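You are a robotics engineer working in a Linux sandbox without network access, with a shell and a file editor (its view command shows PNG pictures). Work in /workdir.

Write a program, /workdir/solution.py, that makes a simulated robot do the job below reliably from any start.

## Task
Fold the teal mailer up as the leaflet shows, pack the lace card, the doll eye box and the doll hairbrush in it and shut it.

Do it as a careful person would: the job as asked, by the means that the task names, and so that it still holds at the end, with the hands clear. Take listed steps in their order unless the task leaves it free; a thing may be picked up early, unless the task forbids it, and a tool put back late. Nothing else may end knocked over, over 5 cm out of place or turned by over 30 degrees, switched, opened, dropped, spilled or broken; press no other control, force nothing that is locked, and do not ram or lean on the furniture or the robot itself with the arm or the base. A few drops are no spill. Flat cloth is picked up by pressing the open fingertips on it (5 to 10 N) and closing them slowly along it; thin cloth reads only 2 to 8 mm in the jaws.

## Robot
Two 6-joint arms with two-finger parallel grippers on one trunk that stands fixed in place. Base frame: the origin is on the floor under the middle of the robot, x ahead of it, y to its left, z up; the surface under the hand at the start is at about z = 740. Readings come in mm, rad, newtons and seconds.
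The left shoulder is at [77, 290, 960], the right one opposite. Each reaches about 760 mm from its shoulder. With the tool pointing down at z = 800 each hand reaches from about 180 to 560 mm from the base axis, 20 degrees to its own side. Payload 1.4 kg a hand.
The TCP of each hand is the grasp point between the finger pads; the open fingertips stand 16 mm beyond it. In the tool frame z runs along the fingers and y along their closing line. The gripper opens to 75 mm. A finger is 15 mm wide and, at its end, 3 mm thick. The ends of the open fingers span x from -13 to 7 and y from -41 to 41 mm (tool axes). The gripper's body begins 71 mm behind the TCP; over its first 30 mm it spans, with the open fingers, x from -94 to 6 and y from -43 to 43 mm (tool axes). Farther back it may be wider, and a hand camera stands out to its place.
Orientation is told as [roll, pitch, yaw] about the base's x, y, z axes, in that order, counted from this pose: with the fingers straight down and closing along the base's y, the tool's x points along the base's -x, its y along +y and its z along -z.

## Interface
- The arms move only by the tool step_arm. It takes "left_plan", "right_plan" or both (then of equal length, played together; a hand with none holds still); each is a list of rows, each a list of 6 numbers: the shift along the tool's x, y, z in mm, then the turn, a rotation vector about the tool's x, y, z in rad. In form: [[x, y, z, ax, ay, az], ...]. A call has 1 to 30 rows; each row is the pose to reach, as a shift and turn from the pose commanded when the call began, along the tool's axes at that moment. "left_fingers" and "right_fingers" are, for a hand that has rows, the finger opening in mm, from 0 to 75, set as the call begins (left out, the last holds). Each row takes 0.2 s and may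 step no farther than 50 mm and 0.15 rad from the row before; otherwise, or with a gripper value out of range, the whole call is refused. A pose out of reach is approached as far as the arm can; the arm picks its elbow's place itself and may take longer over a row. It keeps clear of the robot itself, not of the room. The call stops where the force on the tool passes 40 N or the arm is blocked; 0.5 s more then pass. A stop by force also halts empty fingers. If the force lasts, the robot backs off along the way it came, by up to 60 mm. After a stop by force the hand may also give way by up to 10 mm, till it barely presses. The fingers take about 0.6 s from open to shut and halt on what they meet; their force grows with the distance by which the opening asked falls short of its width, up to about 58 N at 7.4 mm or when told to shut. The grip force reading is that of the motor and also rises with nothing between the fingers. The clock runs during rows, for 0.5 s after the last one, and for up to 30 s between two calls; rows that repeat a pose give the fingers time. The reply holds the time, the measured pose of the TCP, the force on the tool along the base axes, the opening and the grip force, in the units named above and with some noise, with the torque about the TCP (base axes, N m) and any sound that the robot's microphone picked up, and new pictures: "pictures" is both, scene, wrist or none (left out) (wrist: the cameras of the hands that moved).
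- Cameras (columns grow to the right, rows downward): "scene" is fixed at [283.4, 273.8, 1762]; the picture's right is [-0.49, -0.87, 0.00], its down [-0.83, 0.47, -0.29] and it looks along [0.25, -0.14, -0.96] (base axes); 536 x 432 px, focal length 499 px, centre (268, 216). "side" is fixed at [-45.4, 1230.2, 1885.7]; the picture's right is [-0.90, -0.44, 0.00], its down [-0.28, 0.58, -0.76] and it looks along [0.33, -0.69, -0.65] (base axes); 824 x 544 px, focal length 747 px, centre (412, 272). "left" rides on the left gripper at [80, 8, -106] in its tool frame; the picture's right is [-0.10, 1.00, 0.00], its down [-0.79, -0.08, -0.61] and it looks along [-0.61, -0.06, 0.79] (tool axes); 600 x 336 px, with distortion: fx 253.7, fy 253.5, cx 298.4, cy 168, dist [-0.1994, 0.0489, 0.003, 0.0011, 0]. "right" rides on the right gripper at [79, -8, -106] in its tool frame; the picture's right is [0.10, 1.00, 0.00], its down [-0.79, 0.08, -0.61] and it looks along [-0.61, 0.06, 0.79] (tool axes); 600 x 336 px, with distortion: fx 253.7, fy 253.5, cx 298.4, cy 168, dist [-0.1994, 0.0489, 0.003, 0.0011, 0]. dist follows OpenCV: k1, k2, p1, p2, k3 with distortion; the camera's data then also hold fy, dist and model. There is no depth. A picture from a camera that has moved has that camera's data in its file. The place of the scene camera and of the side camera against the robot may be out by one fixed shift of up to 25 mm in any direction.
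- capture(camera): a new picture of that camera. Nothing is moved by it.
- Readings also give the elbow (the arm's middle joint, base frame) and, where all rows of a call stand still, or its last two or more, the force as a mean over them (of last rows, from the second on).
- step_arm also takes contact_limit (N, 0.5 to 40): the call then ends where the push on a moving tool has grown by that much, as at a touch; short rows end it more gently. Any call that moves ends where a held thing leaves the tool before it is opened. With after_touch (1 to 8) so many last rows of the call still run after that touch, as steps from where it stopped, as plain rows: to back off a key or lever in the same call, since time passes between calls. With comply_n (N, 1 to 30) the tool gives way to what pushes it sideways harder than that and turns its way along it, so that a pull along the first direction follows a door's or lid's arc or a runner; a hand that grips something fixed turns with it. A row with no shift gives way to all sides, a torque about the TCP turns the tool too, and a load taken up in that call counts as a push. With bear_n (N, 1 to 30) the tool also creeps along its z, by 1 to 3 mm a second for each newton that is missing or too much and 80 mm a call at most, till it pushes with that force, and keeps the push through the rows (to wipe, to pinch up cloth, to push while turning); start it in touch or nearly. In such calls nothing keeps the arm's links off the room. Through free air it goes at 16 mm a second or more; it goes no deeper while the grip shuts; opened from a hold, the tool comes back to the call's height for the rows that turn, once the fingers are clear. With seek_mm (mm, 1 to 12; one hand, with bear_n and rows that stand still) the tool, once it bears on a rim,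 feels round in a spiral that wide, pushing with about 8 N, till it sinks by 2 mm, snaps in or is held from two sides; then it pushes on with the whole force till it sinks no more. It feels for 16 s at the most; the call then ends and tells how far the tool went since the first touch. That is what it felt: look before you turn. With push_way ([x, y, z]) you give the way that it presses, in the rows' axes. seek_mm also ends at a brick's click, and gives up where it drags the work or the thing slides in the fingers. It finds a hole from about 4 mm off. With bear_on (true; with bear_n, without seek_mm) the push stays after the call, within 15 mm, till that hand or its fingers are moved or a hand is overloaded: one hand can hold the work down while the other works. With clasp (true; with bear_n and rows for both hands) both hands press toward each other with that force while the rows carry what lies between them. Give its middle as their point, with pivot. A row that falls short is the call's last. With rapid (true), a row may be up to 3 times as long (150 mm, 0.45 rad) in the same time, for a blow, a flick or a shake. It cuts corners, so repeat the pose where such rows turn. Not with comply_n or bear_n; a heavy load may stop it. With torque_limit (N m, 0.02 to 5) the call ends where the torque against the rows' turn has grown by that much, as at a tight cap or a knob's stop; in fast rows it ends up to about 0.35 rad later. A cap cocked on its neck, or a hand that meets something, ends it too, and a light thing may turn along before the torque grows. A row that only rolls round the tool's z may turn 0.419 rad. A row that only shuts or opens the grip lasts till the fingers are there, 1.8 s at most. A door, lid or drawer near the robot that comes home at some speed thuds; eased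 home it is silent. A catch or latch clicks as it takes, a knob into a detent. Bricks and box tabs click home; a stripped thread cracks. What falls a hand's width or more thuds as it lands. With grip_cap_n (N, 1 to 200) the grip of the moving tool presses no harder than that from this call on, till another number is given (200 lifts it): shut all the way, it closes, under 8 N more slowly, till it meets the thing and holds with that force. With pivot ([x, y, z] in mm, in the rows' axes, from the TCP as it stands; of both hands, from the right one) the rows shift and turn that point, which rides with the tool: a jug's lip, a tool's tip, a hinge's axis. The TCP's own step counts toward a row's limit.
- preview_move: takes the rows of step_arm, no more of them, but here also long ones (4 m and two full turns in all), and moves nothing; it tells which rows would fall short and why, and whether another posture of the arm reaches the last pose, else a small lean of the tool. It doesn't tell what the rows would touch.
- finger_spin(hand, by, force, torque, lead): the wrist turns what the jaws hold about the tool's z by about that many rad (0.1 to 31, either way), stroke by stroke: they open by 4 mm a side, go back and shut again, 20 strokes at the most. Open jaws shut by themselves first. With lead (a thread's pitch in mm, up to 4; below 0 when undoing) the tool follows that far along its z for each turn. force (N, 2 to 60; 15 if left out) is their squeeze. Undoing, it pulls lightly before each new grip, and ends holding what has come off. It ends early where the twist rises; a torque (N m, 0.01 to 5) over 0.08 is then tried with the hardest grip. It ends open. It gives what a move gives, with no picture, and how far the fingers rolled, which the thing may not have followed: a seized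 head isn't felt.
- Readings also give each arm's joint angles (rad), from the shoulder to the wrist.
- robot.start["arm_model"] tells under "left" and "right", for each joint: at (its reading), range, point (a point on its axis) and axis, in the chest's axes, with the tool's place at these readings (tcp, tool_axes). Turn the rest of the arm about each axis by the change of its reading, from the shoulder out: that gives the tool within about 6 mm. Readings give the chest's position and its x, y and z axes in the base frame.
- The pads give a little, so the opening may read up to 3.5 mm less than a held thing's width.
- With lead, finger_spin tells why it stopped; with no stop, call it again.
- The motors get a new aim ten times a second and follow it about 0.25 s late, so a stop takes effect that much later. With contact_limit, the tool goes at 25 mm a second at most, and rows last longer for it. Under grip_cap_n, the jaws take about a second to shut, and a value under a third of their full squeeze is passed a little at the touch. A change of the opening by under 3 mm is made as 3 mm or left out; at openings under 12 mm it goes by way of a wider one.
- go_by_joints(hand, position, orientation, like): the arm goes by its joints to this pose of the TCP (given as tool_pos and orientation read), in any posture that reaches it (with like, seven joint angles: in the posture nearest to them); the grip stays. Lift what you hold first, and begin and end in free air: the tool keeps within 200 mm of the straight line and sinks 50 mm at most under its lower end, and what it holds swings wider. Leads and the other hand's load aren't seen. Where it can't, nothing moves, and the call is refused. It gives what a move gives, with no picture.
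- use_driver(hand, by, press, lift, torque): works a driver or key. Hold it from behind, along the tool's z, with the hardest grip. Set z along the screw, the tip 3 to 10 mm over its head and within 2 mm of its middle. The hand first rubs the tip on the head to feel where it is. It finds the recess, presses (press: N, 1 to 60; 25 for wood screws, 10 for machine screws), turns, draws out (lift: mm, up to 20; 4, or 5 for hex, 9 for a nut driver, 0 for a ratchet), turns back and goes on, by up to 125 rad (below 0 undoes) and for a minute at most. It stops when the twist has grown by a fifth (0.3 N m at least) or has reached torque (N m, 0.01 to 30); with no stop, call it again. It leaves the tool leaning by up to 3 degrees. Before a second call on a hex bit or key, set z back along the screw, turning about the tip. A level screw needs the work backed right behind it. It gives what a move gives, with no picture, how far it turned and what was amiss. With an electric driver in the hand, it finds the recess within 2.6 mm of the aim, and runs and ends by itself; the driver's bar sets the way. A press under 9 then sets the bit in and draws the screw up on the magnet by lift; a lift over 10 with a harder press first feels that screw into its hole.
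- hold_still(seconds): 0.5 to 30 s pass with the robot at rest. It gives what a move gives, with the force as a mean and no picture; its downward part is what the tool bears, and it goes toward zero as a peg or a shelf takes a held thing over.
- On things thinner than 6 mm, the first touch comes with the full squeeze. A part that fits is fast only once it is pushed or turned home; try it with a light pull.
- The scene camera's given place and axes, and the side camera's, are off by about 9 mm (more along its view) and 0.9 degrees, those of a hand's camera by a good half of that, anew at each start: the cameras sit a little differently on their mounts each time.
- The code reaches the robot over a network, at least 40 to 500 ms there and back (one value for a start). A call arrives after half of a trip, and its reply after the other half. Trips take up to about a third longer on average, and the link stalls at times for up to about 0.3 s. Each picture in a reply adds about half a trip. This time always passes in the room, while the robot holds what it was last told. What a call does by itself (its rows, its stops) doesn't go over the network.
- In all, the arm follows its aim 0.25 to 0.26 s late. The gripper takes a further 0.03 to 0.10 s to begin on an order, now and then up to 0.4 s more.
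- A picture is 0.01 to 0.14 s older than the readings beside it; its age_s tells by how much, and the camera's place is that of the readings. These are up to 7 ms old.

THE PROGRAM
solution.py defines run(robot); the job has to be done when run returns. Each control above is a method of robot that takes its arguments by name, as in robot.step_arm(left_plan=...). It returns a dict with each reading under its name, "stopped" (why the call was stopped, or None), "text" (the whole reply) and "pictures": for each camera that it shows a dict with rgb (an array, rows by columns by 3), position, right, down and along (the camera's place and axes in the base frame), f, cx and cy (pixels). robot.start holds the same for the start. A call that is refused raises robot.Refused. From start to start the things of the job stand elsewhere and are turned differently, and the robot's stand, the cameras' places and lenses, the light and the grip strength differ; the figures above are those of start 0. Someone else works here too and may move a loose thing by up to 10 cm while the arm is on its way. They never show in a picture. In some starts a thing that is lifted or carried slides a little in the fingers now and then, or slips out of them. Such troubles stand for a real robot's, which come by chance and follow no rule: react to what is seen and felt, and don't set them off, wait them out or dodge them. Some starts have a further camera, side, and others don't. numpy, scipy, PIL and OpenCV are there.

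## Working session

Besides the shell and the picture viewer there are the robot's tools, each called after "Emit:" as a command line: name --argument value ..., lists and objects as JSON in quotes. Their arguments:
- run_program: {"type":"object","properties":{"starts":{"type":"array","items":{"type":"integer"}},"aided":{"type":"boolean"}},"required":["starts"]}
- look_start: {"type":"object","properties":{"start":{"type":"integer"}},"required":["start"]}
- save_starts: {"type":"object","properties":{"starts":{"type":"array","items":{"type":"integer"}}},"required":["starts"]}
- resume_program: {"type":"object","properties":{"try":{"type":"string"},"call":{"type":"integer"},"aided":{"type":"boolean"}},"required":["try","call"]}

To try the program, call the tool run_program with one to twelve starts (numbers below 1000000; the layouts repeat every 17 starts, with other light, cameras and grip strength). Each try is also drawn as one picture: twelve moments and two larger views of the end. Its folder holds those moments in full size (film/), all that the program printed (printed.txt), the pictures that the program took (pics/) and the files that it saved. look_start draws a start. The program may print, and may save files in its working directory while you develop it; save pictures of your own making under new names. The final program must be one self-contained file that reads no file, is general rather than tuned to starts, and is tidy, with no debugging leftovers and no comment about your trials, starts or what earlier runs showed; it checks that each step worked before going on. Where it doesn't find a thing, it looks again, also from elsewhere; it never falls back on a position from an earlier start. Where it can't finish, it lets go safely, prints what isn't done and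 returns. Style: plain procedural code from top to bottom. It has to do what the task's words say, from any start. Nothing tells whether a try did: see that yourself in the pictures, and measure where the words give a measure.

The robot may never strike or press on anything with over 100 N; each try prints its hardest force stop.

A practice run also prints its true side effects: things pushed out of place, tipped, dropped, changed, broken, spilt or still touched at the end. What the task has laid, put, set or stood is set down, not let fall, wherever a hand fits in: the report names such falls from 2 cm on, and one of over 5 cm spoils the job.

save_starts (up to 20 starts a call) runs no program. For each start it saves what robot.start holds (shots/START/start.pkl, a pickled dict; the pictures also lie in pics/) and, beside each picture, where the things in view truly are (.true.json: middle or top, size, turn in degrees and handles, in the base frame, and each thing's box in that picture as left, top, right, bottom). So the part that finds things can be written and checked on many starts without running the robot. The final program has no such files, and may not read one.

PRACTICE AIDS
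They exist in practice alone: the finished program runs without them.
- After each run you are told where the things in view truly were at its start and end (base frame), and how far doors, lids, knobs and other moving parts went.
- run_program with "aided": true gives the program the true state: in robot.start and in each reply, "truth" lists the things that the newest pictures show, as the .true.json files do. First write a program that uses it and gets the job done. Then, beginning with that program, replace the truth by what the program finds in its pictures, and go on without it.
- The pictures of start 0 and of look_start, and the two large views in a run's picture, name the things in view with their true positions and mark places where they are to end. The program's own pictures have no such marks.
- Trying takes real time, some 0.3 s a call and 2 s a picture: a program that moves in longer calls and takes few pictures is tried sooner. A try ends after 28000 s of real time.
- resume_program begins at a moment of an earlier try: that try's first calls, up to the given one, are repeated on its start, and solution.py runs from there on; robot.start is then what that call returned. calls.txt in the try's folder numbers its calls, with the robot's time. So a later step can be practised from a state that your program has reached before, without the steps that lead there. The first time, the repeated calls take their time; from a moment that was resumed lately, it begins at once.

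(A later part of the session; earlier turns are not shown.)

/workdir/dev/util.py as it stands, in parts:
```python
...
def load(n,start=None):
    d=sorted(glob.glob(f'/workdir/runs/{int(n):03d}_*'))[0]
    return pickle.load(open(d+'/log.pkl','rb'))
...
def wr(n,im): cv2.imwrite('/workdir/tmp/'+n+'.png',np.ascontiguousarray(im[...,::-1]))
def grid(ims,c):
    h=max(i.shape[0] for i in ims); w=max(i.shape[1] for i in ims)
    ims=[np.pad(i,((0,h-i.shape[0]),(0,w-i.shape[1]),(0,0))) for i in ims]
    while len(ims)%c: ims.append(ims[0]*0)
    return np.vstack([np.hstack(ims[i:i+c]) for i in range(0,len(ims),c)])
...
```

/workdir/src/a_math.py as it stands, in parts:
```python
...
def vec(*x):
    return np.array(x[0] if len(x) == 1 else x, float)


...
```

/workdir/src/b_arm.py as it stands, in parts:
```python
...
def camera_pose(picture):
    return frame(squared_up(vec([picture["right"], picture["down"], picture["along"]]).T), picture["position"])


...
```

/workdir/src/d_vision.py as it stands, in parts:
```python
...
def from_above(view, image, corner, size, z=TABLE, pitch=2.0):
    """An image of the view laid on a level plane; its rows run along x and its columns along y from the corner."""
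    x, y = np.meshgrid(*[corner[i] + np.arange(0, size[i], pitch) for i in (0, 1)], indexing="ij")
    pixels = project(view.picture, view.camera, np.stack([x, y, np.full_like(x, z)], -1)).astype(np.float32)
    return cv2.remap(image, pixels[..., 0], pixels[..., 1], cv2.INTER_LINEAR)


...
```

```bash
cd /workdir && cat src/h_walls.py src/i_sides.py src/k_lid.py dev/harness.py
```

```text
# ---------------------------------------------------------------- the front and back walls

def crease_flaps():
    pinch_up("right", "right inner", (0, -248.2), aimed(0, 20, 180), 48, 70)
    stand_by("right")
    pinch_up("left", "front", (-133.8, 50), aimed(0, 0, 90), 42, 70)
    pinch_up("left", "left inner", (0, 248.2), aimed(0, 0, 180), 55, 70)
    pinch_up("left", "left wing", (205, 149.9), aimed(0, 28, 180), 60, 64)
    stand_by("left")


def lift_back_wall():
    R = aimed(-75, 60, 180)
    travel("left", tip_at(R, spot(178, 165, 30)), 0)
    follow("left", [tip_at(R, spot(178, 160, 6))], step=8)
    follow("left", [tip_at(R, spot(180, 125, 5)), tip_at(R, spot(182, 98, 5))], step=6, push=way(0, -1))
    angles = (2, 4, 7, 10, 14, 18, 23, 28, 34, 40, 47, 54, 61, 68, 75, 82, 89, 96, 103)
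    sweep("left", "back", (182, 96, 5), lambda a: R, angles, [(0, -1, np.interp(a, (0, 20, 100), (1.5, 2.5, 1.5))) for a in angles], (2, 2, 4))
    rep('left','lifted')
    follow("left", [tip_at(R, apply(panel_at("back", a), (182, 98, 5))) for a in range(96, 30, -8)], step=12)
    S.mailer.angles["back"] = 45


def bend_back_wall():
    def attitude_at(angle):
        return aimed(-72, np.interp(angle, (30, 45, 90, 110, 130, 150), (68, 72, 76, 76, 68, 56)), 180)

    def pose_at(angle, point):
        return tip_at(attitude_at(angle), apply(panel_at("back", angle), point))

    point = (146, 72, -6)
    follow("left", [pose_at(30, (165, 95, -5)), pose_at(32, point)], step=8)
    angles = range(40, 113, 8)
    sweep("left", "back", point, attitude_at, angles, [(0, 0, min((a - 40) / 20, 1.6)) for a in angles], (1, 2, 4))
    sweep("left", "back", point, attitude_at, [114], (-2.5, 0, 1.8), (0.5, 1, 4)); rep('left',120)
    held = S.arms["right"].goal
    follow("right", [held, raised(held, way(-10, -25, 12)), raised(held, way(-30, -200, 30))], step=25)
    stand_by("right")
    sweep("left", "back", point, attitude_at, [122, 129, 135, 140, 144],
          [(-2.5, 0, 2), (-2.5, 0, 2.5), (-2.5, 0, 3), (-3, 0, 5), (-4, 0, 7)], (0.5, 1, 2)); rep('left',144)
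    for f in (11, 13, 15): bear("left", way(-0.05 * f, 0, -f)); rep('left',f)
    S.arms["left"].extra = np.zeros(3)
    sweep("left", "back", point, attitude_at, [138, 128, 116, 104, 92], [(-2.5, 0, 3), (-2, 0, 1.3), (-1.5, 0, 1), (-1, 0, 0.5), (0, 0, 0)], (0.5, 0.5, 0.5))
    follow("left", [pose_at(65, point), raised(pose_at(65, point), way(10, 100, 0))], step=15)
    S.mailer.angles["back"] = 80


def fold_back_wall():
    press_down("right", aimed(30, 37, 275), spot(-20, 57, CARD), force=13); rep('right','holder')
    lift_back_wall(); sync('lifted',('scene','side','left'))
    bend_back_wall()


def fold_front_wall():
    def attitude_at(angle):
        return slanted(np.interp(angle, (45, 90, 148), (0, 20, 36)), -np.interp(angle, (45, 90, 148), (18, 30, 40)), 270)

    press_down("right", aimed(70, 28, 272), spot(33, 42, CARD), force=13); rep('right','holder')
    rub_up("left", "front", (-133.8, 60), attitude_at, 88); rep('left','rubbed')
    S.arms["left"].extra = np.zeros(3)
    point = (-119, 60, -4)
    sweep("left", "front", point, attitude_at, [95, 105, 115, 125, 132, 138, 143, 148, 150], np.outer([2.5] * 4 + [3.5, 5, 8, 11, 14], UP), (1, 1, 2)); rep('left',150,('side','scene'))
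    follow("left", [tip_at(attitude_at(a), apply(panel_at("front", a), point)) for a in range(135, 64, -10)], step=10)
    follow("left", [tip_at(attitude_at(65), spot(-100, 65, 95))], step=15)
    S.mailer.angles["front"] = 80
    lift_off("right")
# ---------------------------------------------------------------- the ears and the side walls

def rolled(side, outer, bend):
    """The pose of an inner wall with the outer wall at one angle and the two creases above it bent by another in all."""
    top = np.interp(bend, (20, 40, 125, 180), (0, 8, 11, 90))
    angles = {f"{side} outer": outer, f"{side} top": top, f"{side} inner": bend - top}
    return panel_poses(SimpleNamespace(place=S.mailer.place, angles={**S.mailer.angles, **angles}))[f"{side} inner"], angles


def side_pose(side, outer, bend, lean, opening, reach, u=-12, pitch=27):
    """The pose of a hand whose inner fingertip bears on an inner wall, reach mm from its end."""
    s, M = SIDES[side], rolled(side, outer, bend)[0]
    R = turn(way(0, -np.radians(pitch * np.interp(lean, (20, 54), (1, 0))))) @ aimed(-90 * s, lean, 180)
    if outer + bend < 46:
        point = apply(M, (u, 248.2 * s, 0)) + reach * leaning(bearing(-90 * s), 44) - 4 * UP
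    else:
        point = apply(M, (u, (248.2 - reach) * s, np.interp(bend, (90, 150), (-3.5, 0))))
    return tip_at(R, point + R[:, 1] * np.sign(R[:, 1] @ way(0, s, -1)) * opening / 2)


def raising_steps(side):
    """(outer, bend, lean, opening, reach) on the way from under an inner wall to astride the upright side."""
    rest = S.mailer.angles[f"{side} inner"]
    reach = np.clip((70 * np.sin(np.radians(rest)) - 7) / np.sin(np.radians(46)), 10, 22)
    rows = [(0, rest, 54, 0), (4, rest + 4, 54, 0), (9, rest + 8, 54, 0), (15, rest + 11, 54, 0), (22, rest + 14, 54, 0), (30, 40, 54, 0),
            (38, 43, 52, 0), (46, 45, 50, 0), (54, 46, 47, 0), (62, 47, 43, 0), (70, 48, 38, 0), (77, 49, 33, 0), (84, 50, 28, 0), (90, 53, 22, 0),
            (90, 62, 14, 0), (90, 72, 7, 0), (90, 74, 7, 18), (90, 75, 7, 36), (90, 76, 7, 54), (90, 77, 7, 70)]
    return [(*row, reach) for row in rows] + [(90, 88, 6, 70, 16), (90, 99, 5, 68, 14), (90, 110, 4, 63, 12)]


def ear_pull(hand, opening, height, v=95):
    return resting(slanted(0, -12 * SIDES[hand], 90 * SIDES[hand]), spot(0, v * SIDES[hand], height), opening)


def hold_floor(hand):
    """Presses the floor down, out of the way of the other hand at work on its own side."""
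    if hand == "left":
        press_down(hand, aimed(-40, 17, 171), spot(-19, 27, CARD))
    else:
        press_down(hand, aimed(45, 20, 194), spot(-8, -29, CARD))


EAR_SLANTS = {"front": vec([(25, -44, 88), (32, -46, 135), (-12, -36, 97)]), "back": vec([(-14, -52, 178), (10, -44, 214), (35, -42, 248)])}


def fold_ear(side, wall):
    s, name = SIDES[side], f"{side} {wall} ear"
    point = (73.5 if wall == "back" else -73.5, s * 136.5, -4)

    def attitude_at(angle):
        return slanted(*[np.interp(angle, (10, 85, 165), column) for column in (EAR_SLANTS[wall] * (1, s, s)).T])

    def pose_at(angle):
        return tip_at(attitude_at(angle), apply(panel_at(name, angle), point) + UP * np.interp(angle, (-45, -10), (8, 0)))

    travel(side, raised(pose_at(-50), 22 * UP), 0)
    follow(side, [pose_at(-40), pose_at(-22)], step=8)
    angles = (-8, 4, 16, 30, 48, 68, 90, 110, 128, 144, 156, 165)
    sweep(side, name, point, attitude_at, angles[:4], [(0, 0, np.interp(a, (0, 100, 165), (0.6, 1, 2.4))) for a in angles[:4]], (1, 1, 2.5))
    rep(side,name,('scene','side'))
    sweep(side, name, point, attitude_at, angles[4:], [(0, 0, np.interp(a, (0, 100, 165), (0.6, 1, 2.4))) for a in angles[4:]], (1, 1, 2.5))
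    rep(side,name,('scene','side'))
    follow(side, [pose_at(a) for a in (150, 130, 110, 90, 70)], step=12)
    S.mailer.angles[name] = 88


def lead_side(side, steps, push, most):
    for outer, bend, lean, opening, reach in steps:
        guide(side, [side_pose(side, outer, bend, lean, opening, reach)], rolled(side, outer, bend)[0][:3, :3], push, most, fingers=opening)
        S.mailer.angles.update(rolled(side, outer, bend)[1])


def raise_side(side):
    steps = raising_steps(side)
    first = side_pose(side, *steps[0])
    start = tip_at(first[:3, :3], spot(-12, 262 * SIDES[side], 5))
    travel(side, raised(start, 28 * UP), 0)
    follow(side, [start, first], step=6)
    lead_side(side, steps[1:], (0, 0, 1.7), (1, 3, 3))


def pull_walls_up(hand, force=10):
    """Presses on the top edges of both ears of the hand's own side and draws them together, which stands their walls up."""
    travel(hand, ear_pull(hand, 75, 100), 75)
    follow(hand, [ear_pull(hand, 75, 79)], step=8)
    follow(hand, [ear_pull(hand, 75, 73)] * 2, step=3, push=[0 * UP, -3 * UP])
    for t in np.r_[np.linspace(0.1, 1, 10), 1]:
        guide(hand, [ear_pull(hand, 75 - 40 * t, 73 - 10 * t, 95)], np.eye(3), -(4 + 12 * t) * UP, (3, 3, 0), fingers=75 - 40 * t)
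    rep(hand,'pulled',('scene','side'))
    S.mailer.angles.update(front=86, back=86)


def release_ears(hand):
    """Swings the ears under the fingertips back in before it leaves them."""
    for v in (95, 91, 87, 84, 84):
        guide(hand, [ear_pull(hand, 35, 62, v)], np.eye(3), way(0, -1.5 * SIDES[hand], -8), (3, 3, 0))
        rep(hand,'in %d'%v,('scene','side'))
    lift_off(hand, 40)


PALM = vec(8, 0, -68)


def astride(side, v, z, roll=0.0):
    """The pose of a hand astride a side wall; a roll (degrees) about its palm takes the fingertips outward."""
    pose = tip_at(slanted(33, 0, 180), spot(14, v * SIDES[side], z))
    return turned(pose, apply(pose, PALM), way(np.radians(roll) * SIDES[side], 0))


def latch_side(side):
    """Closes the fingers on a side's two walls and presses its top down with the palm. Tells whether the tabs clicked."""
    arm, S.clicks = S.arms[side], 0
    for step in ((90, 120, 3, 57, 12, -4, 29), (90, 130, 2, 51, 12, 4, 31), (90, 140, 1, 45, 12, 12, 33)):
        guide(side, [side_pose(side, *step)], rolled(side, *step[:2])[0][:3, :3], (0, 0, 1.5), (2, 3, 4), fingers=step[3])
    guide(side, [astride(side, 79, 30), astride(side, 81, 25)], np.eye(3), -UP, (2, 2, 3))
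    rep(side,'astride',('side','scene'))
    follow(side, [astride(side, 94, 20)], step=3, fingers=9.5, rest=10, push=-2 * UP, grip_cap_n=25)
    arm.contact = PALM
    for force, roll, opening in ((10, 0, None), (16, 4, None), (16, 4, 13), (20, 4, None), (22, 4, None), (26, 4, None)):
        if force > 22 and S.clicks >= 2:
            break
        follow(side, [astride(side, 94.5, max(fingertip(side)[2] - TABLE, 11), roll)], fingers=opening, push=-force * UP, rest=3)
        rep(side,f'{force} w{S.reply[side+"_grip_width"]} g{S.reply[side+"_grip_force"]}',('side','scene'))
    follow(side, [astride(side, 94.5, 14)], grip_cap_n=200)
    arm.contact = TIP
    follow(side, [astride(side, 94.5, 16)], fingers=26)
    follow(side, [astride(side, 94.5, 16), raised(astride(side, 94.5, 92), way(-36, 0))], step=12)
    S.mailer.angles.update(rolled(side, 90, 180)[1])
    return S.clicks >= 2
# ---------------------------------------------------------------- the lid

def wall_grip(hand, clear=False):
    """The pose of a hand astride its own side wall, or clear above it; once the wing is folded it keeps to the front."""
    pitch, u, low, high = (44, -19, 55, 165) if S.mailer.angles[f"{hand} wing"] > 45 else (32, -4, 42, 102)
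    return tip_at(slanted(pitch, 0, 180), spot(u, 94.5 * SIDES[hand], high if clear else low))


def hold_side(hand, goal=None):
    """Takes hold of the hand's own side wall, slides the mailer to a place by it and presses it down."""
    travel(hand, wall_grip(hand, clear=True), 40)
    follow(hand, [wall_grip(hand)], step=10)
    settle(hand)
    follow(hand, [wall_grip(hand)], fingers=0, rest=6, grip_cap_n=40)
    if not 5 < S.reply[hand + "_grip_width"] < 13:
        return False
    if goal is not None:
        poses = []
        for S.mailer.place in np.linspace(S.mailer.place, goal, 6)[1:]:
            poses.append(wall_grip(hand))
        follow(hand, poses, step=8)
        settle(hand)
    follow(hand, [wall_grip(hand)], push=-5 * UP)
    return True


def leave_side(hand):
    follow(hand, [wall_grip(hand)])
    follow(hand, [wall_grip(hand)], fingers=40, rest=2, grip_cap_n=200)
    follow(hand, [wall_grip(hand, clear=True)], step=10)


def tuck_grip(angle, opening=CARD, back=0.0):
    """The pose of the right hand with its outer pad on the tuck, or so far back from there; it turns along up to 75 degrees."""
    pointing = vec(-0.707, 0.707, 0)
    R = panel_at("tuck", min(angle, 75))[:3, :3] @ attitude(pointing, vec(-1, 0, 0))
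    inward = panel_at("tuck", min(angle, 75))[:3, 2]
    return tip_at(R, apply(panel_at("tuck", angle), (294, -42, 0)) + inward * opening / 2 - back * R[:, 2], vec(3.5, 0, 16))


def bend_tuck():
    """Takes the tuck by its right corner and turns it forward; then one pad alone pushes it farther."""
    travel("right", raised(tuck_grip(0, back=70), 0 * UP), 36)
    follow("right", [tuck_grip(0)], step=10)
    settle("right")
    follow("right", [tuck_grip(0)], fingers=0, rest=5)
    rep('right','gripped w%s'%S.reply['right_grip_width'],('side','scene'))
    for angle in np.linspace(0, 75, 10)[1:]:
        guide("right", [tuck_grip(angle)], np.eye(3), way(1.2, 0), (2, 1, 1))
    rep('right','tuck %d w%s'%(angle,S.reply['right_grip_width']),('side','scene'))
    for angle in np.linspace(75, 108, 6)[1:]:
        opening = 0.8 * (angle - 68)
        guide("right", [tuck_grip(angle, opening)], np.eye(3), way(1.2, 0, -3.8), (1.5, 1, 2), fingers=opening)
        rep('right','tuck %d w%s'%(angle,S.reply['right_grip_width']),('side','scene'))
    follow("right", [tuck_grip(angle, opening) for angle in (95, 80)] + [raised(tuck_grip(72, opening), 8 * UP)], step=8)
    follow("right", [raised(tuck_grip(72, opening, 70), 10 * UP)], step=12)
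    S.mailer.angles["tuck"] = 56


def wing_pose(side, angle):
    """The pose and opening of a hand with its front fingertip on a wing's back and the other behind the lid."""
    s = SIDES[side]
    point = apply(panel_at(f"{side} wing", angle), (192, 135 * s, -1.7))
    pointing = leaning(bearing(-s * np.interp(angle, (45, 130), (76, 90))), 55 if side == "left" else 82)
    R = attitude(pointing, np.cross(way(-1, 0), pointing))
    backward = R[:, 1] * np.sign(R[:, 1] @ way(1, 0))
    opening = np.clip((spot(62, 0, 0) - point) @ way(1, 0) + np.interp(angle, (0, 60, 90, 130, 165), (110, 50, 25, 8, 0)), 0, 75)
    return tip_at(R, point + backward * (opening / 2 + 1.7)), opening


def fold_wing(side):
    name, start = f"{side} wing", S.mailer.angles[f"{side} wing"]
    travel(side, raised(wing_pose(side, start - 25)[0], way(5, 40 * SIDES[side], 10)), 75)
    follow(side, [wing_pose(side, start - 20)[0], wing_pose(side, start - 6)[0]], step=8)
    for angle in np.r_[np.arange(start, 121, 10), 128, 136, 143, 150, 156, 161, 165]:
        pose, opening = wing_pose(side, angle)
        push = np.interp(angle, (0, 100, 140), (1.3, 2, 0))
        guide(side, [pose], panel_at(name, angle)[:3, :3], (0, 0, push), (1, 1, 2), fingers=opening)
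        if angle in (start,start+40,start+90,165): rep(side,'wing %d w%s'%(angle,S.reply[side+'_grip_width']),('side','scene'))
    for angle in (150, 130, 110, 90, 70):
        pose, opening = wing_pose(side, angle)
        follow(side, [pose], step=10, fingers=opening, rest=0)
    follow(side, [raised(pose, way(0, 45 * SIDES[side], 10))], step=12)
    S.mailer.angles[name] = 88


def corner_pose(lid, tuck, tilt, margin=0.0):
    """The right hand's pose and opening with one fingertip on the tuck and the other on the lid, or so far behind it."""
    poses = panel_poses(SimpleNamespace(place=S.mailer.place, angles={**S.mailer.angles, "lid": lid, "tuck": tuck}))
    point = apply(inverse(poses["lid"]) @ poses["tuck"], (286, -48, 0))
    T = turn([0, np.radians(tilt), 0])
    opening = point[2] / T[2, 2] + margin
    R = T @ attitude(vec(-0.74, 0.67, 0), vec(0, -1, 0))
    return poses["lid"] @ tip_at(R, point + T @ vec(4.5, 0, -opening / 2)), opening


def lid_press(lid, above=0.0):
    point = apply(panel_at("lid", lid), (236, 34, 0))
    return resting(slanted(8, -24, 90), point + above * UP)


def pinch_tuck():
    """Presses the tuck down with one fingertip and pinches it against the lid."""
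    start = S.mailer.angles["tuck"]
    first, opening = corner_pose(0, start, 0, 14)
    travel("right", raised(first, way(0, -10, 45)), opening)
    follow("right", [raised(first, 6 * UP)], step=10)
    settle("right")
    for tuck in np.linspace(start, 119, 8):
        pose, opening = corner_pose(0, tuck, np.interp(tuck, (60, 119), (0, 14)), np.interp(tuck, (60, 90, 115), (14, 7, 0)))
        guide("right", [pose], np.eye(3), way(0.6, 0, -np.interp(tuck - start, (0, 35), (1.2, 3))), (1.5, 1.5, 3), fingers=opening)
        rep('right','tuck %d w%s'%(tuck,S.reply['right_grip_width']),('side','scene'))
    S.mailer.angles["tuck"], S.arms["right"].extra = 119, np.zeros(3)


def shut_lid():
    """Swings the pinched lid down till the tuck is inside; the other hand then presses it home."""
    for lid in range(7, 71, 7):
        pose, opening = corner_pose(lid, 119, np.interp(lid, (0, 30, 70), (14, 24, 28)))
        guide("right", [pose], np.eye(3), way(np.interp(lid, (0, 30, 60), (-0.5, 0.3, 0.6)), 0, -np.interp(lid, (0, 30, 60), (4, 4, 2.5))), (1.5, 1.5, 1.5), fingers=opening)
        rep('right','lid %d w%s'%(lid,S.reply['right_grip_width']),('side','scene'))
    if TRUTH['lid']['now']<40: return
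    S.mailer.angles["lid"] = 70
    travel("left", lid_press(70, 30), 0)
    follow("left", [lid_press(70, 6), lid_press(70)], step=5, push=[0 * UP, -1.5 * UP])
    rep('left','presser',('side','scene'))
    follow("right", [raised(pose, way(-4, 0, 10))], step=5, fingers=opening + 24, rest=2)
    rep('right','opened',('side','scene'))
    follow("right", [raised(pose, way(-10, 0, 14) - 60 * pose[:3, 2])], step=10)
    S.mailer.angles["tuck"] = 95
    for lid in (75, 80, 85, 90):
        guide("left", [lid_press(lid)], np.eye(3), -1.5 * UP, (1, 1, 3))
    rep('left','press %d'%lid,('side','scene'))
    bear("left", -6 * UP); rep('left','borne',('side','scene'))
    S.mailer.angles.update(lid=90, tuck=90)
    lift_off("left", 50)
# ---- development harness (not part of the final program)
import pickle, os, time, json
np.set_printoptions(precision=1, suppress=True, linewidth=200)
QUIET=[]; LOG=[]; NCALL=[0]; TRUTH={}
_call=call
def call(name,**a):
    r=_call(name,**a); NCALL[0]+=1
    for t in r.get('truth',[]): TRUTH[t['name'].replace('teal mailer ','')]=dict(t,n=NCALL[0])
    if r.get('stopped'): print('STOPPED',NCALL[0],r['stopped'])
    for l in r['text'].split('\n'):
        if 'out of reach' in l: print('  REACH',NCALL[0],l[:6],l[55:200])
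        if any(w in l.lower() for w in('sound','click','thud','heard')): print('  SOUND',NCALL[0],l)
    LOG.append(dict(n=NCALL[0],name=name,r={k:v for k,v in r.items() if k!='pictures'},true={h:true_pose(h) for h in HANDS},q={h:S.arms[h].q.copy() for h in HANDS},aim={h:S.arms[h].aim.copy() for h in HANDS},goal={h:getattr(S.arms[h],'goal',None) for h in HANDS}))
    return r
_take=take_view; VIEWS=[]
def take_view(name):
    v=_take(name); v.n=NCALL[0]; v.truth={k:t for k,t in TRUTH.items() if t['n']==NCALL[0]}
    import copy
    w=copy.copy(v); del w.teal,w.bright; w.mailer=copy.deepcopy(getattr(S,'mailer',None)); w.hands={h:true_pose(h) for h in HANDS}; w.qs={h:S.arms[h].q.copy() for h in HANDS}; w.openings={h:S.reply[h+'_grip_width'] for h in HANDS}; VIEWS.append(w); return v
def checkpoint(name):
    call('hold_still',seconds=0.5)
    d={k:v for k,v in vars(S).items() if k!='robot'}
    pickle.dump((d,NCALL[0]),open(f'ck_{name}.pkl','wb')); print('CHECKPOINT',name,'call',NCALL[0],'t',S.reply['time_s'])
def restore(robot,run,name):
    import glob
    d,n=pickle.load(open(glob.glob(f'/workdir/runs/{run:03d}_*/ck_{name}.pkl')[0],'rb')); vars(S).update(d); S.robot=robot; NCALL[0]=n
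    for a in S.arms.values(): a.push=getattr(a,'push',np.zeros(3)); a.extra=getattr(a,'extra',np.zeros(3)); a.contact=getattr(a,'contact',TIP)
    if abs(robot.start['time_s']-S.reply['time_s'])>.3: print('TIME MISMATCH',robot.start['time_s'],S.reply['time_s'])
    print('resumed; off by',[np.abs(vec(robot.start[h+'_tool_pos'])-S.reply[h+'_tool_pos']).max().round(2) for h in HANDS])
def angles(cams=('scene',),only=None):
    n0=NCALL[0]
    for c in cams: take_view(c)
    m=TRUTH.get('teal mailer',{})
    return f"[{NCALL[0]}] {m.get('centre')} {m.get('yaw')} tilt {m.get('tilt')} "+' '.join(f"{k}={t['now']:.0f}" for k,t in sorted(TRUTH.items()) if 'now' in t and t['n']>n0 and abs(t['now'])>.5)
def dump(): pickle.dump(dict(log=LOG,views=VIEWS,S={k:v for k,v in vars(S).items() if k!='robot'}),open('log.pkl','wb'))
def run(robot):
    t=time.time()
    try: main(robot)
    finally: dump(); print('real',round(time.time()-t),'cpu',round(time.process_time()))
def tname(k): return k.replace(' wall top',' top').replace(' wall','').replace('lid wing','wing').replace('tuck flap','tuck')
def note(label,cams=('scene',)):
    n0=NCALL[0]; views=[take_view(c) for c in cams]
    m=TRUTH.get('teal mailer',{}); A={tname(k):t['now'] for k,t in TRUTH.items() if 'now' in t and t['n']>n0}
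    short=lambda k:''.join(w[0].upper() for w in k.split()[:-1])+k.split()[-1]
    print(f"{label} [{NCALL[0]}] {m.get('centre')} {m.get('yaw',0)+90:.0f} t{m.get('tilt')}",' '.join(f"{short(k)}={a:.{int(k in('front','back'))}f}" for k,a in sorted(A.items()) if abs(a)>1.5 and not (QUIET and k.split()[-1] in QUIET)),'F',*[np.round(S.reply[h+'_contact_force']).astype(int) for h in HANDS])
    return views
def sync(label,cams=('scene','left','right'),shift=4):
    views=note(label,cams)
    S.mailer.angles.update({tname(k):t['now'] for k,t in TRUTH.items() if 'now' in t and tname(k) in FOLDS})
    m=TRUTH['teal mailer']; S.mailer.place=vec(m['centre'][0]-2.5,m['centre'][1]+4,np.radians(m['yaw']+90))
    good,sd=fit_mailer([v for v in views if v.name in HANDS],1.5,{},(8,4,3))
    print('   fit',S.mailer.place[:2],round(np.degrees(S.mailer.place[2]),1),int(sum(good.values())),sd[:2])
def here(h): return apply(inverse(on_table(*S.mailer.place)),fingertip(h))
I=lambda x:' '.join(f'{v:.0f}' for v in x)
def rep(h,s,c=('side',)): note(f'{s} push {I(S.arms[h].push)}|tip {I(here(h))}|lag {I(apply(S.arms[h].goal,TIP)-fingertip(h))}',c)
```

```bash
cd /workdir && cat dev/util.py dev/show.py dev/cr.py dev/off.py dev/e9.py dev/e11.py dev/e15.py dev/e18.py dev/e1.py dev/lg.py; ls shots/0 shots/0/pics; du -sh runs; df -h /workdir | tail -1
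```

```text
import sys; sys.path.insert(0,'/workdir/dev')
from kin import *
import glob
def load(n,start=None):
    d=sorted(glob.glob(f'/workdir/runs/{int(n):03d}_*'))[0]
    return pickle.load(open(d+'/log.pkl','rb'))
def proj(p,C,X):
    Y=(np.asarray(X,float)-C[:3,3])@C[:3,:3]; z=np.maximum(Y[...,2],1e-3); x=Y[...,0]/z; y=Y[...,1]/z
    if 'dist' in p:
        k1,k2,p1,p2,k3=p['dist']; r=x*x+y*y; f=1+r*(k1+r*(k2+r*k3))
        x,y=x*f+2*p1*x*y+p2*(r+2*x*x),y*f+p1*(r+2*y*y)+2*p2*x*y
    return np.stack([p['f']*x+p['cx'],p.get('fy',p['f'])*y+p['cy']],-1)
def rect(p,C,B,ur=(-160,350),vr=(-270,270),s=2,z=0):
    u,v=np.meshgrid(np.arange(ur[1],ur[0],-1/s),np.arange(vr[1],vr[0],-1/s),indexing='ij')
    X=np.stack([u,v,u*0+z],-1)@B[:3,:3].T+B[:3,3]
    m=proj(p,C,X).astype(np.float32)
    return cv2.remap(p['rgb'],m[...,0],m[...,1],cv2.INTER_CUBIC)
def wr(n,im): cv2.imwrite('/workdir/tmp/'+n+'.png',np.ascontiguousarray(im[...,::-1]))
def grid(ims,c):
    h=max(i.shape[0] for i in ims); w=max(i.shape[1] for i in ims)
    ims=[np.pad(i,((0,h-i.shape[0]),(0,w-i.shape[1]),(0,0))) for i in ims]
    while len(ims)%c: ims.append(ims[0]*0)
    return np.vstack([np.hstack(ims[i:i+c]) for i in range(0,len(ims),c)])
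def crops(run,ns,cols=2,side=(280,200,560,400),scene=(220,100,500,300),size=(560,400),g=.7):
    ims=[]
    for v in load(run)['views']:
        if v.n in ns:
            im=v.picture['rgb']
            if v.name in('left','right'): im=im[::-1,::-1][:,65:535]
            else: x0,y0,x1,y1=side if v.name=='side' else scene; im=im[y0:y1,x0:x1]
            im=cv2.resize(im,size,interpolation=cv2.INTER_CUBIC); im=(255*(im/255)**g).astype(np.uint8); cv2.putText(im,f'{v.n} {v.name}',(3,14),0,.5,(255,255,0),1); ims.append(im)
    wr('a',grid(ims,cols))
import sys; sys.path.insert(0,'/workdir/dev')
from util import *
if __name__=='__main__':
    # show.py run cols scale crop(x0,y0,x1,y1|-) n | lo-hi[:cam] ...
    V=load(sys.argv[1])['views']; cols=int(sys.argv[2]); sc=float(sys.argv[3]); crop=sys.argv[4]; ims=[]
    for a in sys.argv[5:]:
        r=a.split(':'); lo,hi=map(int,(r[0].split('-')*2)[:2])
        for v in V:
            if lo<=v.n<=hi and (len(r)<2 or v.name in r[1]):
                im=v.picture['rgb']
                if v.name in('left','right'): im=im[::-1,::-1]
                if crop!='-': x0,y0,x1,y1=map(int,crop.split(',')); im=im[y0:y1,x0:x1]
                im=cv2.resize(im,None,fx=sc,fy=sc,interpolation=cv2.INTER_CUBIC if sc>1 else cv2.INTER_AREA); im=(255*(im/255)**.8).astype(np.uint8)
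                cv2.putText(im,f'{v.n} {v.name}',(3,14),0,.5,(255,255,0),1); ims.append(im)
    wr('a',grid(ims,cols))
import sys; sys.path.insert(0,'/workdir/dev')
from util import *
crops(sys.argv[1],[int(x) for x in sys.argv[2:]])
# offline access to the program's code
import sys; sys.path.insert(0,'/workdir/dev')
from util import load,wr,grid,proj,rect
import pickle,glob,copy,time
for _f in sorted(glob.glob('/workdir/src/*.py')): exec(compile(open(_f).read(),_f,'exec'))
np.set_printoptions(precision=1, suppress=True, linewidth=200)
def nominal():
    d=pickle.load(open('/workdir/shots/0/start.pkl','rb'))
    S.stand=np.zeros(6); S.arms={h:make_arm(d,h) for h in HANDS}; S.obstacles=[]; S.reply=d
    for h in HANDS: S.arms[h].q=posture(h,PARKED[h]); S.arms[h].goal=PARKED[h]
def check(hand,pose,opening,angles=None,label='',skip=(),mate=None):
    """prints reach margin and clearances of a pose"""
    if angles: S.mailer.angles.update(angles)
    arm=S.arms[hand]; q=posture(hand,pose)
    if q is None: print(label,'UNREACHABLE',pose[:3,3],pose[:3,2]*10); return None
    arm.q=q; arm.opening=opening; m,r=arm_balls(hand,q,opening); n=len(HAND_BALLS); body=np.r_[~FINGERTIP,np.ones(len(r)-n,bool)]
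    g=panel_gaps(vec(list(panel_poses(S.mailer).values())),m[body],r[body]).min(1); names=list(PANELS)
    o=[i for i in np.argsort(g) if names[i] not in skip][:2]
    mm,mr=arm_balls(other(hand),S.arms[other(hand)].q,S.arms[other(hand)].opening)
    mg=np.minimum(q-arm.limits[:,0],arm.limits[:,1]-q)
    print(label,'q',np.degrees(q).round().astype(int),'lim %d'%np.degrees(mg.min()),'table %d'%(m[body,2]-r[body]-TABLE).min(),'plat %d'%box_gaps(PLATFORM,m[:-3],r[:-3]).min(),'mate %d'%(cdist(m,mm)-r[:,None]-mr).min(),' '.join('%s %d'%(names[i],g[i]) for i in o),'ymin %d'%(m[:n+3,1]-r[:n+3]).min() if hand=='right' else '')
    return q
def held(name,angles,point,pointing,side):
    m=SimpleNamespace(place=S.mailer.place,angles={**S.mailer.angles,**angles})
    return panel_poses(m)[name]@frame(attitude(vec(pointing),vec(side)),point)
def stats(hand,pose,opening):
    arm=S.arms[hand]; q=posture(hand,pose)
    if q is None: return None
    m,r=arm_balls(hand,q,opening); n=len(HAND_BALLS); body=np.r_[HAND_BALLS[:,2]<-35,np.ones(len(r)-n,bool)]
    return np.degrees(np.minimum(q-arm.limits[:,0],arm.limits[:,1]-q).min()),(m[body,2]-r[body]-TABLE).min(),box_gaps(PLATFORM,m[:-3],r[:-3]).min()
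def search(LB,spots,idx,n=3,hand='right',heads=range(30,121,15),leans=(25,38,50,57)):
  for u,v in spots:
    res=[]
    for hd in heads:
     for lean in leans:
      for c in range(0,360,30):
        pose=resting(aimed(hd,lean,c),spot(u,v,CARD)); st=stats(hand,pose,0)
        if st is None or st[0]<15 or st[1]<12 or st[2]<35: continue
        m,r=arm_balls(hand,posture(hand,pose),0); keep=np.r_[~FINGERTIP,np.ones(len(r)-len(FINGERTIP),bool)]
        g=min(panel_gaps(P,m[keep],r[keep])[idx].min() for P,_ in LB); g2=min((cdist(m,lm)-r[:,None]-lr).min() for _,(lm,lr) in LB)
        res.append((int(min(g,g2-5)),u,v,hd,lean,c,np.round(st),int(g),int(g2)))
    res.sort(key=lambda r:-r[0]); [print(r) for r in res[:n]]
def shot(hand,pose,op=0): return (vec(list(panel_poses(S.mailer).values())),arm_balls(hand,posture(hand,pose),op))
def gaps(shots,skip={}):
    """shots: list of (angles, {hand:(pose,opening)}); returns dict of worst gaps"""
    out={}
    def put(k,v): out[k]=min(out.get(k,999),v)
    names=list(PANELS)
    for ang,hands in shots:
        P=vec(list(panel_poses(SimpleNamespace(place=S.mailer.place,angles={**S.mailer.angles,**ang})).values())); B={}
        G={}
        for h,(pose,op,*push) in hands.items():
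            arm=S.arms[h]; key=(h,pose.tobytes(),op)
            if key not in CACHE:
                q=posture(h,pose); CACHE[key]=None if q is None else (q,arm_balls(h,q,op))
                if q is not None: arm.q=q
            if CACHE[key] is None: put(h+' reach',-99); continue
            q,(m,r)=CACHE[key]; B[h]=(m,r); n=len(HAND_BALLS); aim=q
            if push:
                M,ax,pt=forward(arm,q); aim=q+np.cross(ax,apply(M,TIP)-pt)@push[0]/1000/STIFFNESS
                ma,ra=arm_balls(h,aim,op); put(h+' plat aim',box_gaps(PLATFORM,ma[:-3],ra[:-3]).min()-20); put(h+' lim aim',np.degrees(np.minimum(aim-arm.limits[:,0],arm.limits[:,1]-aim).min())+5)
            G[h]=guarded_balls(h,aim)
            put(h+' lim',np.degrees(np.minimum(q-arm.limits[:,0],arm.limits[:,1]-q).min()))
            body=np.r_[HAND_BALLS[:,2]<-35,np.ones(len(r)-n,bool)]
            put(h+' table',(m[body,2]-r[body]-TABLE).min()); put(h+' plat',box_gaps(PLATFORM,m[:-3],r[:-3]).min()-20)
            g=panel_gaps(P,m,r)
            for i,nm in enumerate(names): put(h+':'+nm,(g[i][body].min()+5 if nm in skip.get(h,()) else g[i].min()))
        if len(B)==2: put('guard',balls_gap(G['left'],G['right'])+5); put('mate',(cdist(B['left'][0],B['right'][0])-B['left'][1][:,None]-B['right'][1]).min())
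    return out
CACHE={}
def worst(g,n=5): return ' '.join('%s %d;'%(k,v) for k,v in sorted(g.items(),key=lambda kv:kv[1])[:n])
def climb(f,x,step,n=300,seed=0,lo=None,hi=None):
    rnd=np.random.default_rng(seed); x=vec(x); step=vec(step)
    def sc(x):
        v=vec(list(f(x).values())); return -4*np.log(np.exp(-np.clip(v,-99,200)/4).sum())
    b=sc(x)
    for i in range(n):
        y=x+step*rnd.normal(size=len(x))*(rnd.random(len(x))<.4)*(1-.7*i/n)
        if lo is not None: y=np.clip(y,lo,hi)
        s=sc(y)
        if s>b: x,b=y,s
    CACHE.clear(); return x,b
def main(robot):
    restore(robot,12,'placed')
    crease_flaps(); sync('creased'); checkpoint('creased')
    fold_back_wall(); stand_by('left','right'); sync('back')
    checkpoint('back')
    drag('left',spot(-12,0,CARD),aimed(0,10,90),vec(382,100,0),12); stand_by('left','right'); sync('dragged')
    checkpoint('dragged')
    fold_front_wall(); stand_by('left','right'); sync('front')
    checkpoint('front')
def main(robot):
    restore(robot,32,'front')
    hold_floor('left'); rep('left','holder')
    fold_ear('right','front'); fold_ear('right','back'); lift_off('left'); stand_by('right','left'); sync('right ears'); checkpoint('rears')
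    hold_floor('right'); rep('right','holder')
    fold_ear('left','front'); fold_ear('left','back'); lift_off('right'); stand_by('left','right'); sync('left ears'); checkpoint('ears')
def main(robot):
    restore(robot,46,'raised')
    print(latch_side('right')); lift_off('left',90); stand_by('left','right'); sync('sides'); checkpoint('sides')
def main(robot):
    restore(robot,55,'rwing'); QUIET.extend('front back ear inner outer top wing'.split())
    bend_tuck(); stand_by('right'); sync('tuck',('right','scene','side')); checkpoint('tuck')
    if S.mailer.angles['tuck']<45: return
    pinch_tuck(); checkpoint('pinch')
    if TRUTH['tuck flap']['now']<100: return
    leave_side('left'); stand_by('left'); shut_lid(); stand_by('left','right'); QUIET.clear(); sync('shut'); call('hold_still',seconds=5); note('later',('scene','side')); checkpoint('shut')
def main(b):
    rng=np.random.default_rng(1)
    c=A([t for t in b.r.start['truth'] if t['name']=='teal mailer'][0]['centre'])
    park={'left':T(rot([0,0,0]),[250,450,1000]),'right':T(rot([0,0,0]),[250,-450,1000])}
    for h in park: b.jump(h,park[h])
    b.cap('scene'); b.cap('side')
    for h in ('left','right'):
        k=b.kin[h]; n=0
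        while n<14:
            p=c+A(rng.uniform(-100,120),rng.uniform(-170,170),rng.uniform(60,220))
            base=A(60,300 if h=='left' else -300,0); az=np.arctan2(*(p-base)[1::-1])
            R=rv([0,0,az+rng.uniform(-1.5,1.5)])@rot([rng.uniform(-.5,.5),rng.uniform(-.6,.6),0])
            G=T(R,p); q,e=k.ik(G,b.q(h))
            if e>.1 or k.margin(q)<.1: continue
            cam=G@A(80,0,-106,1); d=R@A(-.4,0,.9); hit=cam[:3]+d*(742-cam[2])/d[2]
            if d[2]>-.6 or np.linalg.norm(hit-c-[60,0,0])>130: continue
            n+=1
            b.move(h,G,fingers=0 if n%2 else 75); b.r.hold_still(seconds=.5); r=b.rec('hold',b.r.hold_still(seconds=.5)); b.cap(h)
            print(h,G[:3,3],b.pose(h)[:3,3]-G[:3,3],(b.q(h)-q)*1000,r[h+'_contact_force'],r['stopped'])
        b.move(h,park[h])
# lg.py run hand lo hi : tip (mailer frame at end), goal error, force
exec(open('/workdir/dev/off.py').read())
L=load(sys.argv[1]); h=sys.argv[2]; lo,hi=int(sys.argv[3]),int(sys.argv[4])
for e in L['log']:
    if lo<=e['n']<=hi and e['name']!='capture':
        t=apply(e['true'][h],TIP); g=apply(e['goal'][h],TIP); r=e['r']
        print(e['n'],'%.0fs'%r['time_s'],'tip',t-[0,0,740],'err',t-g,'rot %.1f'%np.degrees(np.linalg.norm(rotvec_of(e['true'][h][:3,:3].T@e['goal'][h][:3,:3]))),'F',r[h+'_contact_force'],'w',r[h+'_grip_width'],'aim-q',((e['aim'][h]-e['q'][h])*1000).round().astype(int),r['stopped'] or '')
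        if len(sys.argv)>5: print(r['text'][:int(sys.argv[5])])
shots/0:
pics
start.pkl

shots/0/pics:
000_left.json
000_left.png
000_left.true.json
000_right.json
000_right.png
000_right.true.json
000_scene.json
000_scene.png
000_scene.true.json
000_side.json
000_side.png
000_side.true.json
1.8G	runs
/dev/vda        252G  3.3G   78G   4% /
```

View /workdir/start0/pics/000_scene.png

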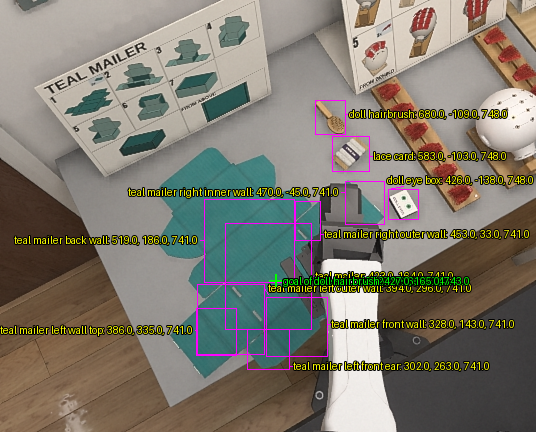

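```bash
cd /workdir && cat > tmp/lay.py <<'E'
exec(open('/workdir/dev/off.py').read())
import json
ims=[]
for n in range(17):
    d=pickle.load(open(f'shots/{n}/start.pkl','rb')); T={}
    for f in glob.glob(f'shots/{n}/pics/*.true.json'):
        j=json.load(open(f)); j=j if isinstance(j,list) else j.get('things',j)
        for t in j: T[t['name']]=t
    m=T['teal mailer']
    print(n,list(d['pictures']),'mailer',m['centre'][:2],m['yaw']+90,*[(k.split()[-1],T[k]['centre'][:2],T[k]['yaw']) for k in ('lace card','doll eye box','doll hairbrush') if k in T])
    p=d['pictures']['scene']; v=SimpleNamespace(picture=p,camera=camera_pose(p))
    im=from_above(v,p['rgb'],vec(100,-500),(760,1150),pitch=2.2)[::-1,::-1].copy()
    cv2.putText(im,str(n),(3,18),0,.7,(255,255,0),2)
    ims.append(im)
print(T['lace card'],T['doll eye box'],T['doll hairbrush'],sep='\n')
wr('a',grid(ims[:9],3)); wr('b',grid(ims[9:],3))
E
python3 tmp/lay.py
```

```text
0 ['scene', 'right', 'left', 'side'] mailer [423.0, 164.0] 12.0 ('card', [583.0, -103.0], 105.0) ('box', [426.0, -138.0], 176.0) ('hairbrush', [680.0, -109.0], -172.0)
1 ['scene', 'right', 'left', 'side'] mailer [345.0, 260.0] 24.0 ('card', [525.0, -63.0], 119.0) ('box', [437.0, -122.0], 161.0) ('hairbrush', [600.0, -67.0], 96.0)
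2 ['scene', 'right', 'left', 'side'] mailer [395.0, 256.0] -18.0 ('card', [441.0, -95.0], -62.0) ('box', [340.0, -52.0], -15.0) ('hairbrush', [452.0, -4.0], -174.0)
3 ['scene', 'right', 'left', 'side'] mailer [411.0, 272.0] -24.0 ('card', [502.0, -104.0], -152.0) ('box', [338.0, -16.0], 75.0) ('hairbrush', [656.0, -59.0], -79.0)
4 ['scene', 'right', 'left', 'side'] mailer [348.0, 66.0] -6.0 ('card', [428.0, -190.0], 67.0) ('box', [310.0, -267.0], 141.0) ('hairbrush', [561.0, -211.0], -106.0)
5 ['scene', 'right', 'left', 'side'] mailer [386.0, 19.0] -2.0 ('card', [515.0, -240.0], 31.0) ('box', [673.0, -175.0], -64.0) ('hairbrush', [595.0, -211.0], -94.0)
6 ['scene', 'right', 'left', 'side'] mailer [356.0, 173.0] -10.0 ('card', [530.0, -49.0], 79.0) ('box', [437.0, -75.0], -10.0) ('hairbrush', [514.0, -159.0], 29.0)
7 ['scene', 'right', 'left', 'side'] mailer [402.0, 214.0] -4.0 ('card', [416.0, -129.0], 164.0) ('box', [659.0, 10.0], 60.0) ('hairbrush', [569.0, -65.0], -63.0)
8 ['scene', 'right', 'left', 'side'] mailer [358.0, 182.0] -11.0 ('card', [587.0, -33.0], 124.0) ('box', [625.0, -129.0], -101.0) ('hairbrush', [439.0, -142.0], 34.0)
9 ['scene', 'right', 'left', 'side'] mailer [433.0, 156.0] 6.0 ('card', [368.0, -194.0], -175.0) ('box', [521.0, -173.0], -14.0) ('hairbrush', [681.0, -121.0], -73.0)
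10 ['scene', 'right', 'left', 'side'] mailer [412.0, 214.0] 21.0 ('card', [327.0, -19.0], -27.0) ('box', [539.0, -99.0], 94.0) ('hairbrush', [607.0, -44.0], -100.0)
11 ['scene', 'right', 'left', 'side'] mailer [431.0, 143.0] -23.0 ('card', [478.0, -139.0], -8.0) ('box', [678.0, -121.0], 117.0) ('hairbrush', [604.0, -234.0], -163.0)
12 ['scene', 'right', 'left', 'side'] mailer [407.0, 8.0] 13.0 ('card', [377.0, -324.0], 111.0) ('box', [564.0, -299.0], 157.0) ('hairbrush', [640.0, -166.0], -87.0)
13 ['scene', 'right', 'left', 'side'] mailer [378.0, 228.0] -30.0 ('card', [400.0, -86.0], -155.0) ('box', [277.0, -79.0], 139.0) ('hairbrush', [546.0, -107.0], -177.0)
14 ['scene', 'right', 'left', 'side'] mailer [334.0, 241.0] 26.0 ('card', [502.0, -90.0], -128.0) ('box', [297.0, -42.0], 153.0) ('hairbrush', [609.0, 21.0], -164.0)
15 ['scene', 'right', 'left', 'side'] mailer [361.0, 55.0] 22.0 ('card', [251.0, -179.0], -71.0) ('box', [597.0, -77.0], -12.0) ('hairbrush', [566.0, -165.0], -91.0)
16 ['scene', 'right', 'left', 'side'] mailer [369.0, 112.0] -32.0 ('card', [321.0, -270.0], 26.0) ('box', [355.0, -187.0], -105.0) ('hairbrush', [542.0, -216.0], -110.0)
{'name': 'lace card', 'centre': [321.0, -270.0, 748.0], 'size': [76.0, 44.0, 16.0], 'yaw': 26.0, 'tilt': 0, 'foot_top_z': [740.0, 756.0], 'box': [76, 90, 129, 143]}
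{'name': 'doll eye box', 'centre': [355.0, -187.0, 748.0], 'size': [52.0, 40.0, 16.0], 'yaw': -105.0, 'tilt': 0, 'foot_top_z': [740.0, 756.0], 'box': [133, 114, 172, 147]}
{'name': 'doll hairbrush', 'centre': [542.0, -216.0, 748.0], 'size': [94.0, 34.0, 16.0], 'yaw': -110.0, 'tilt': 0, 'foot_top_z': [740.0, 756.0], 'box': [158, 200, 180, 216]}
```

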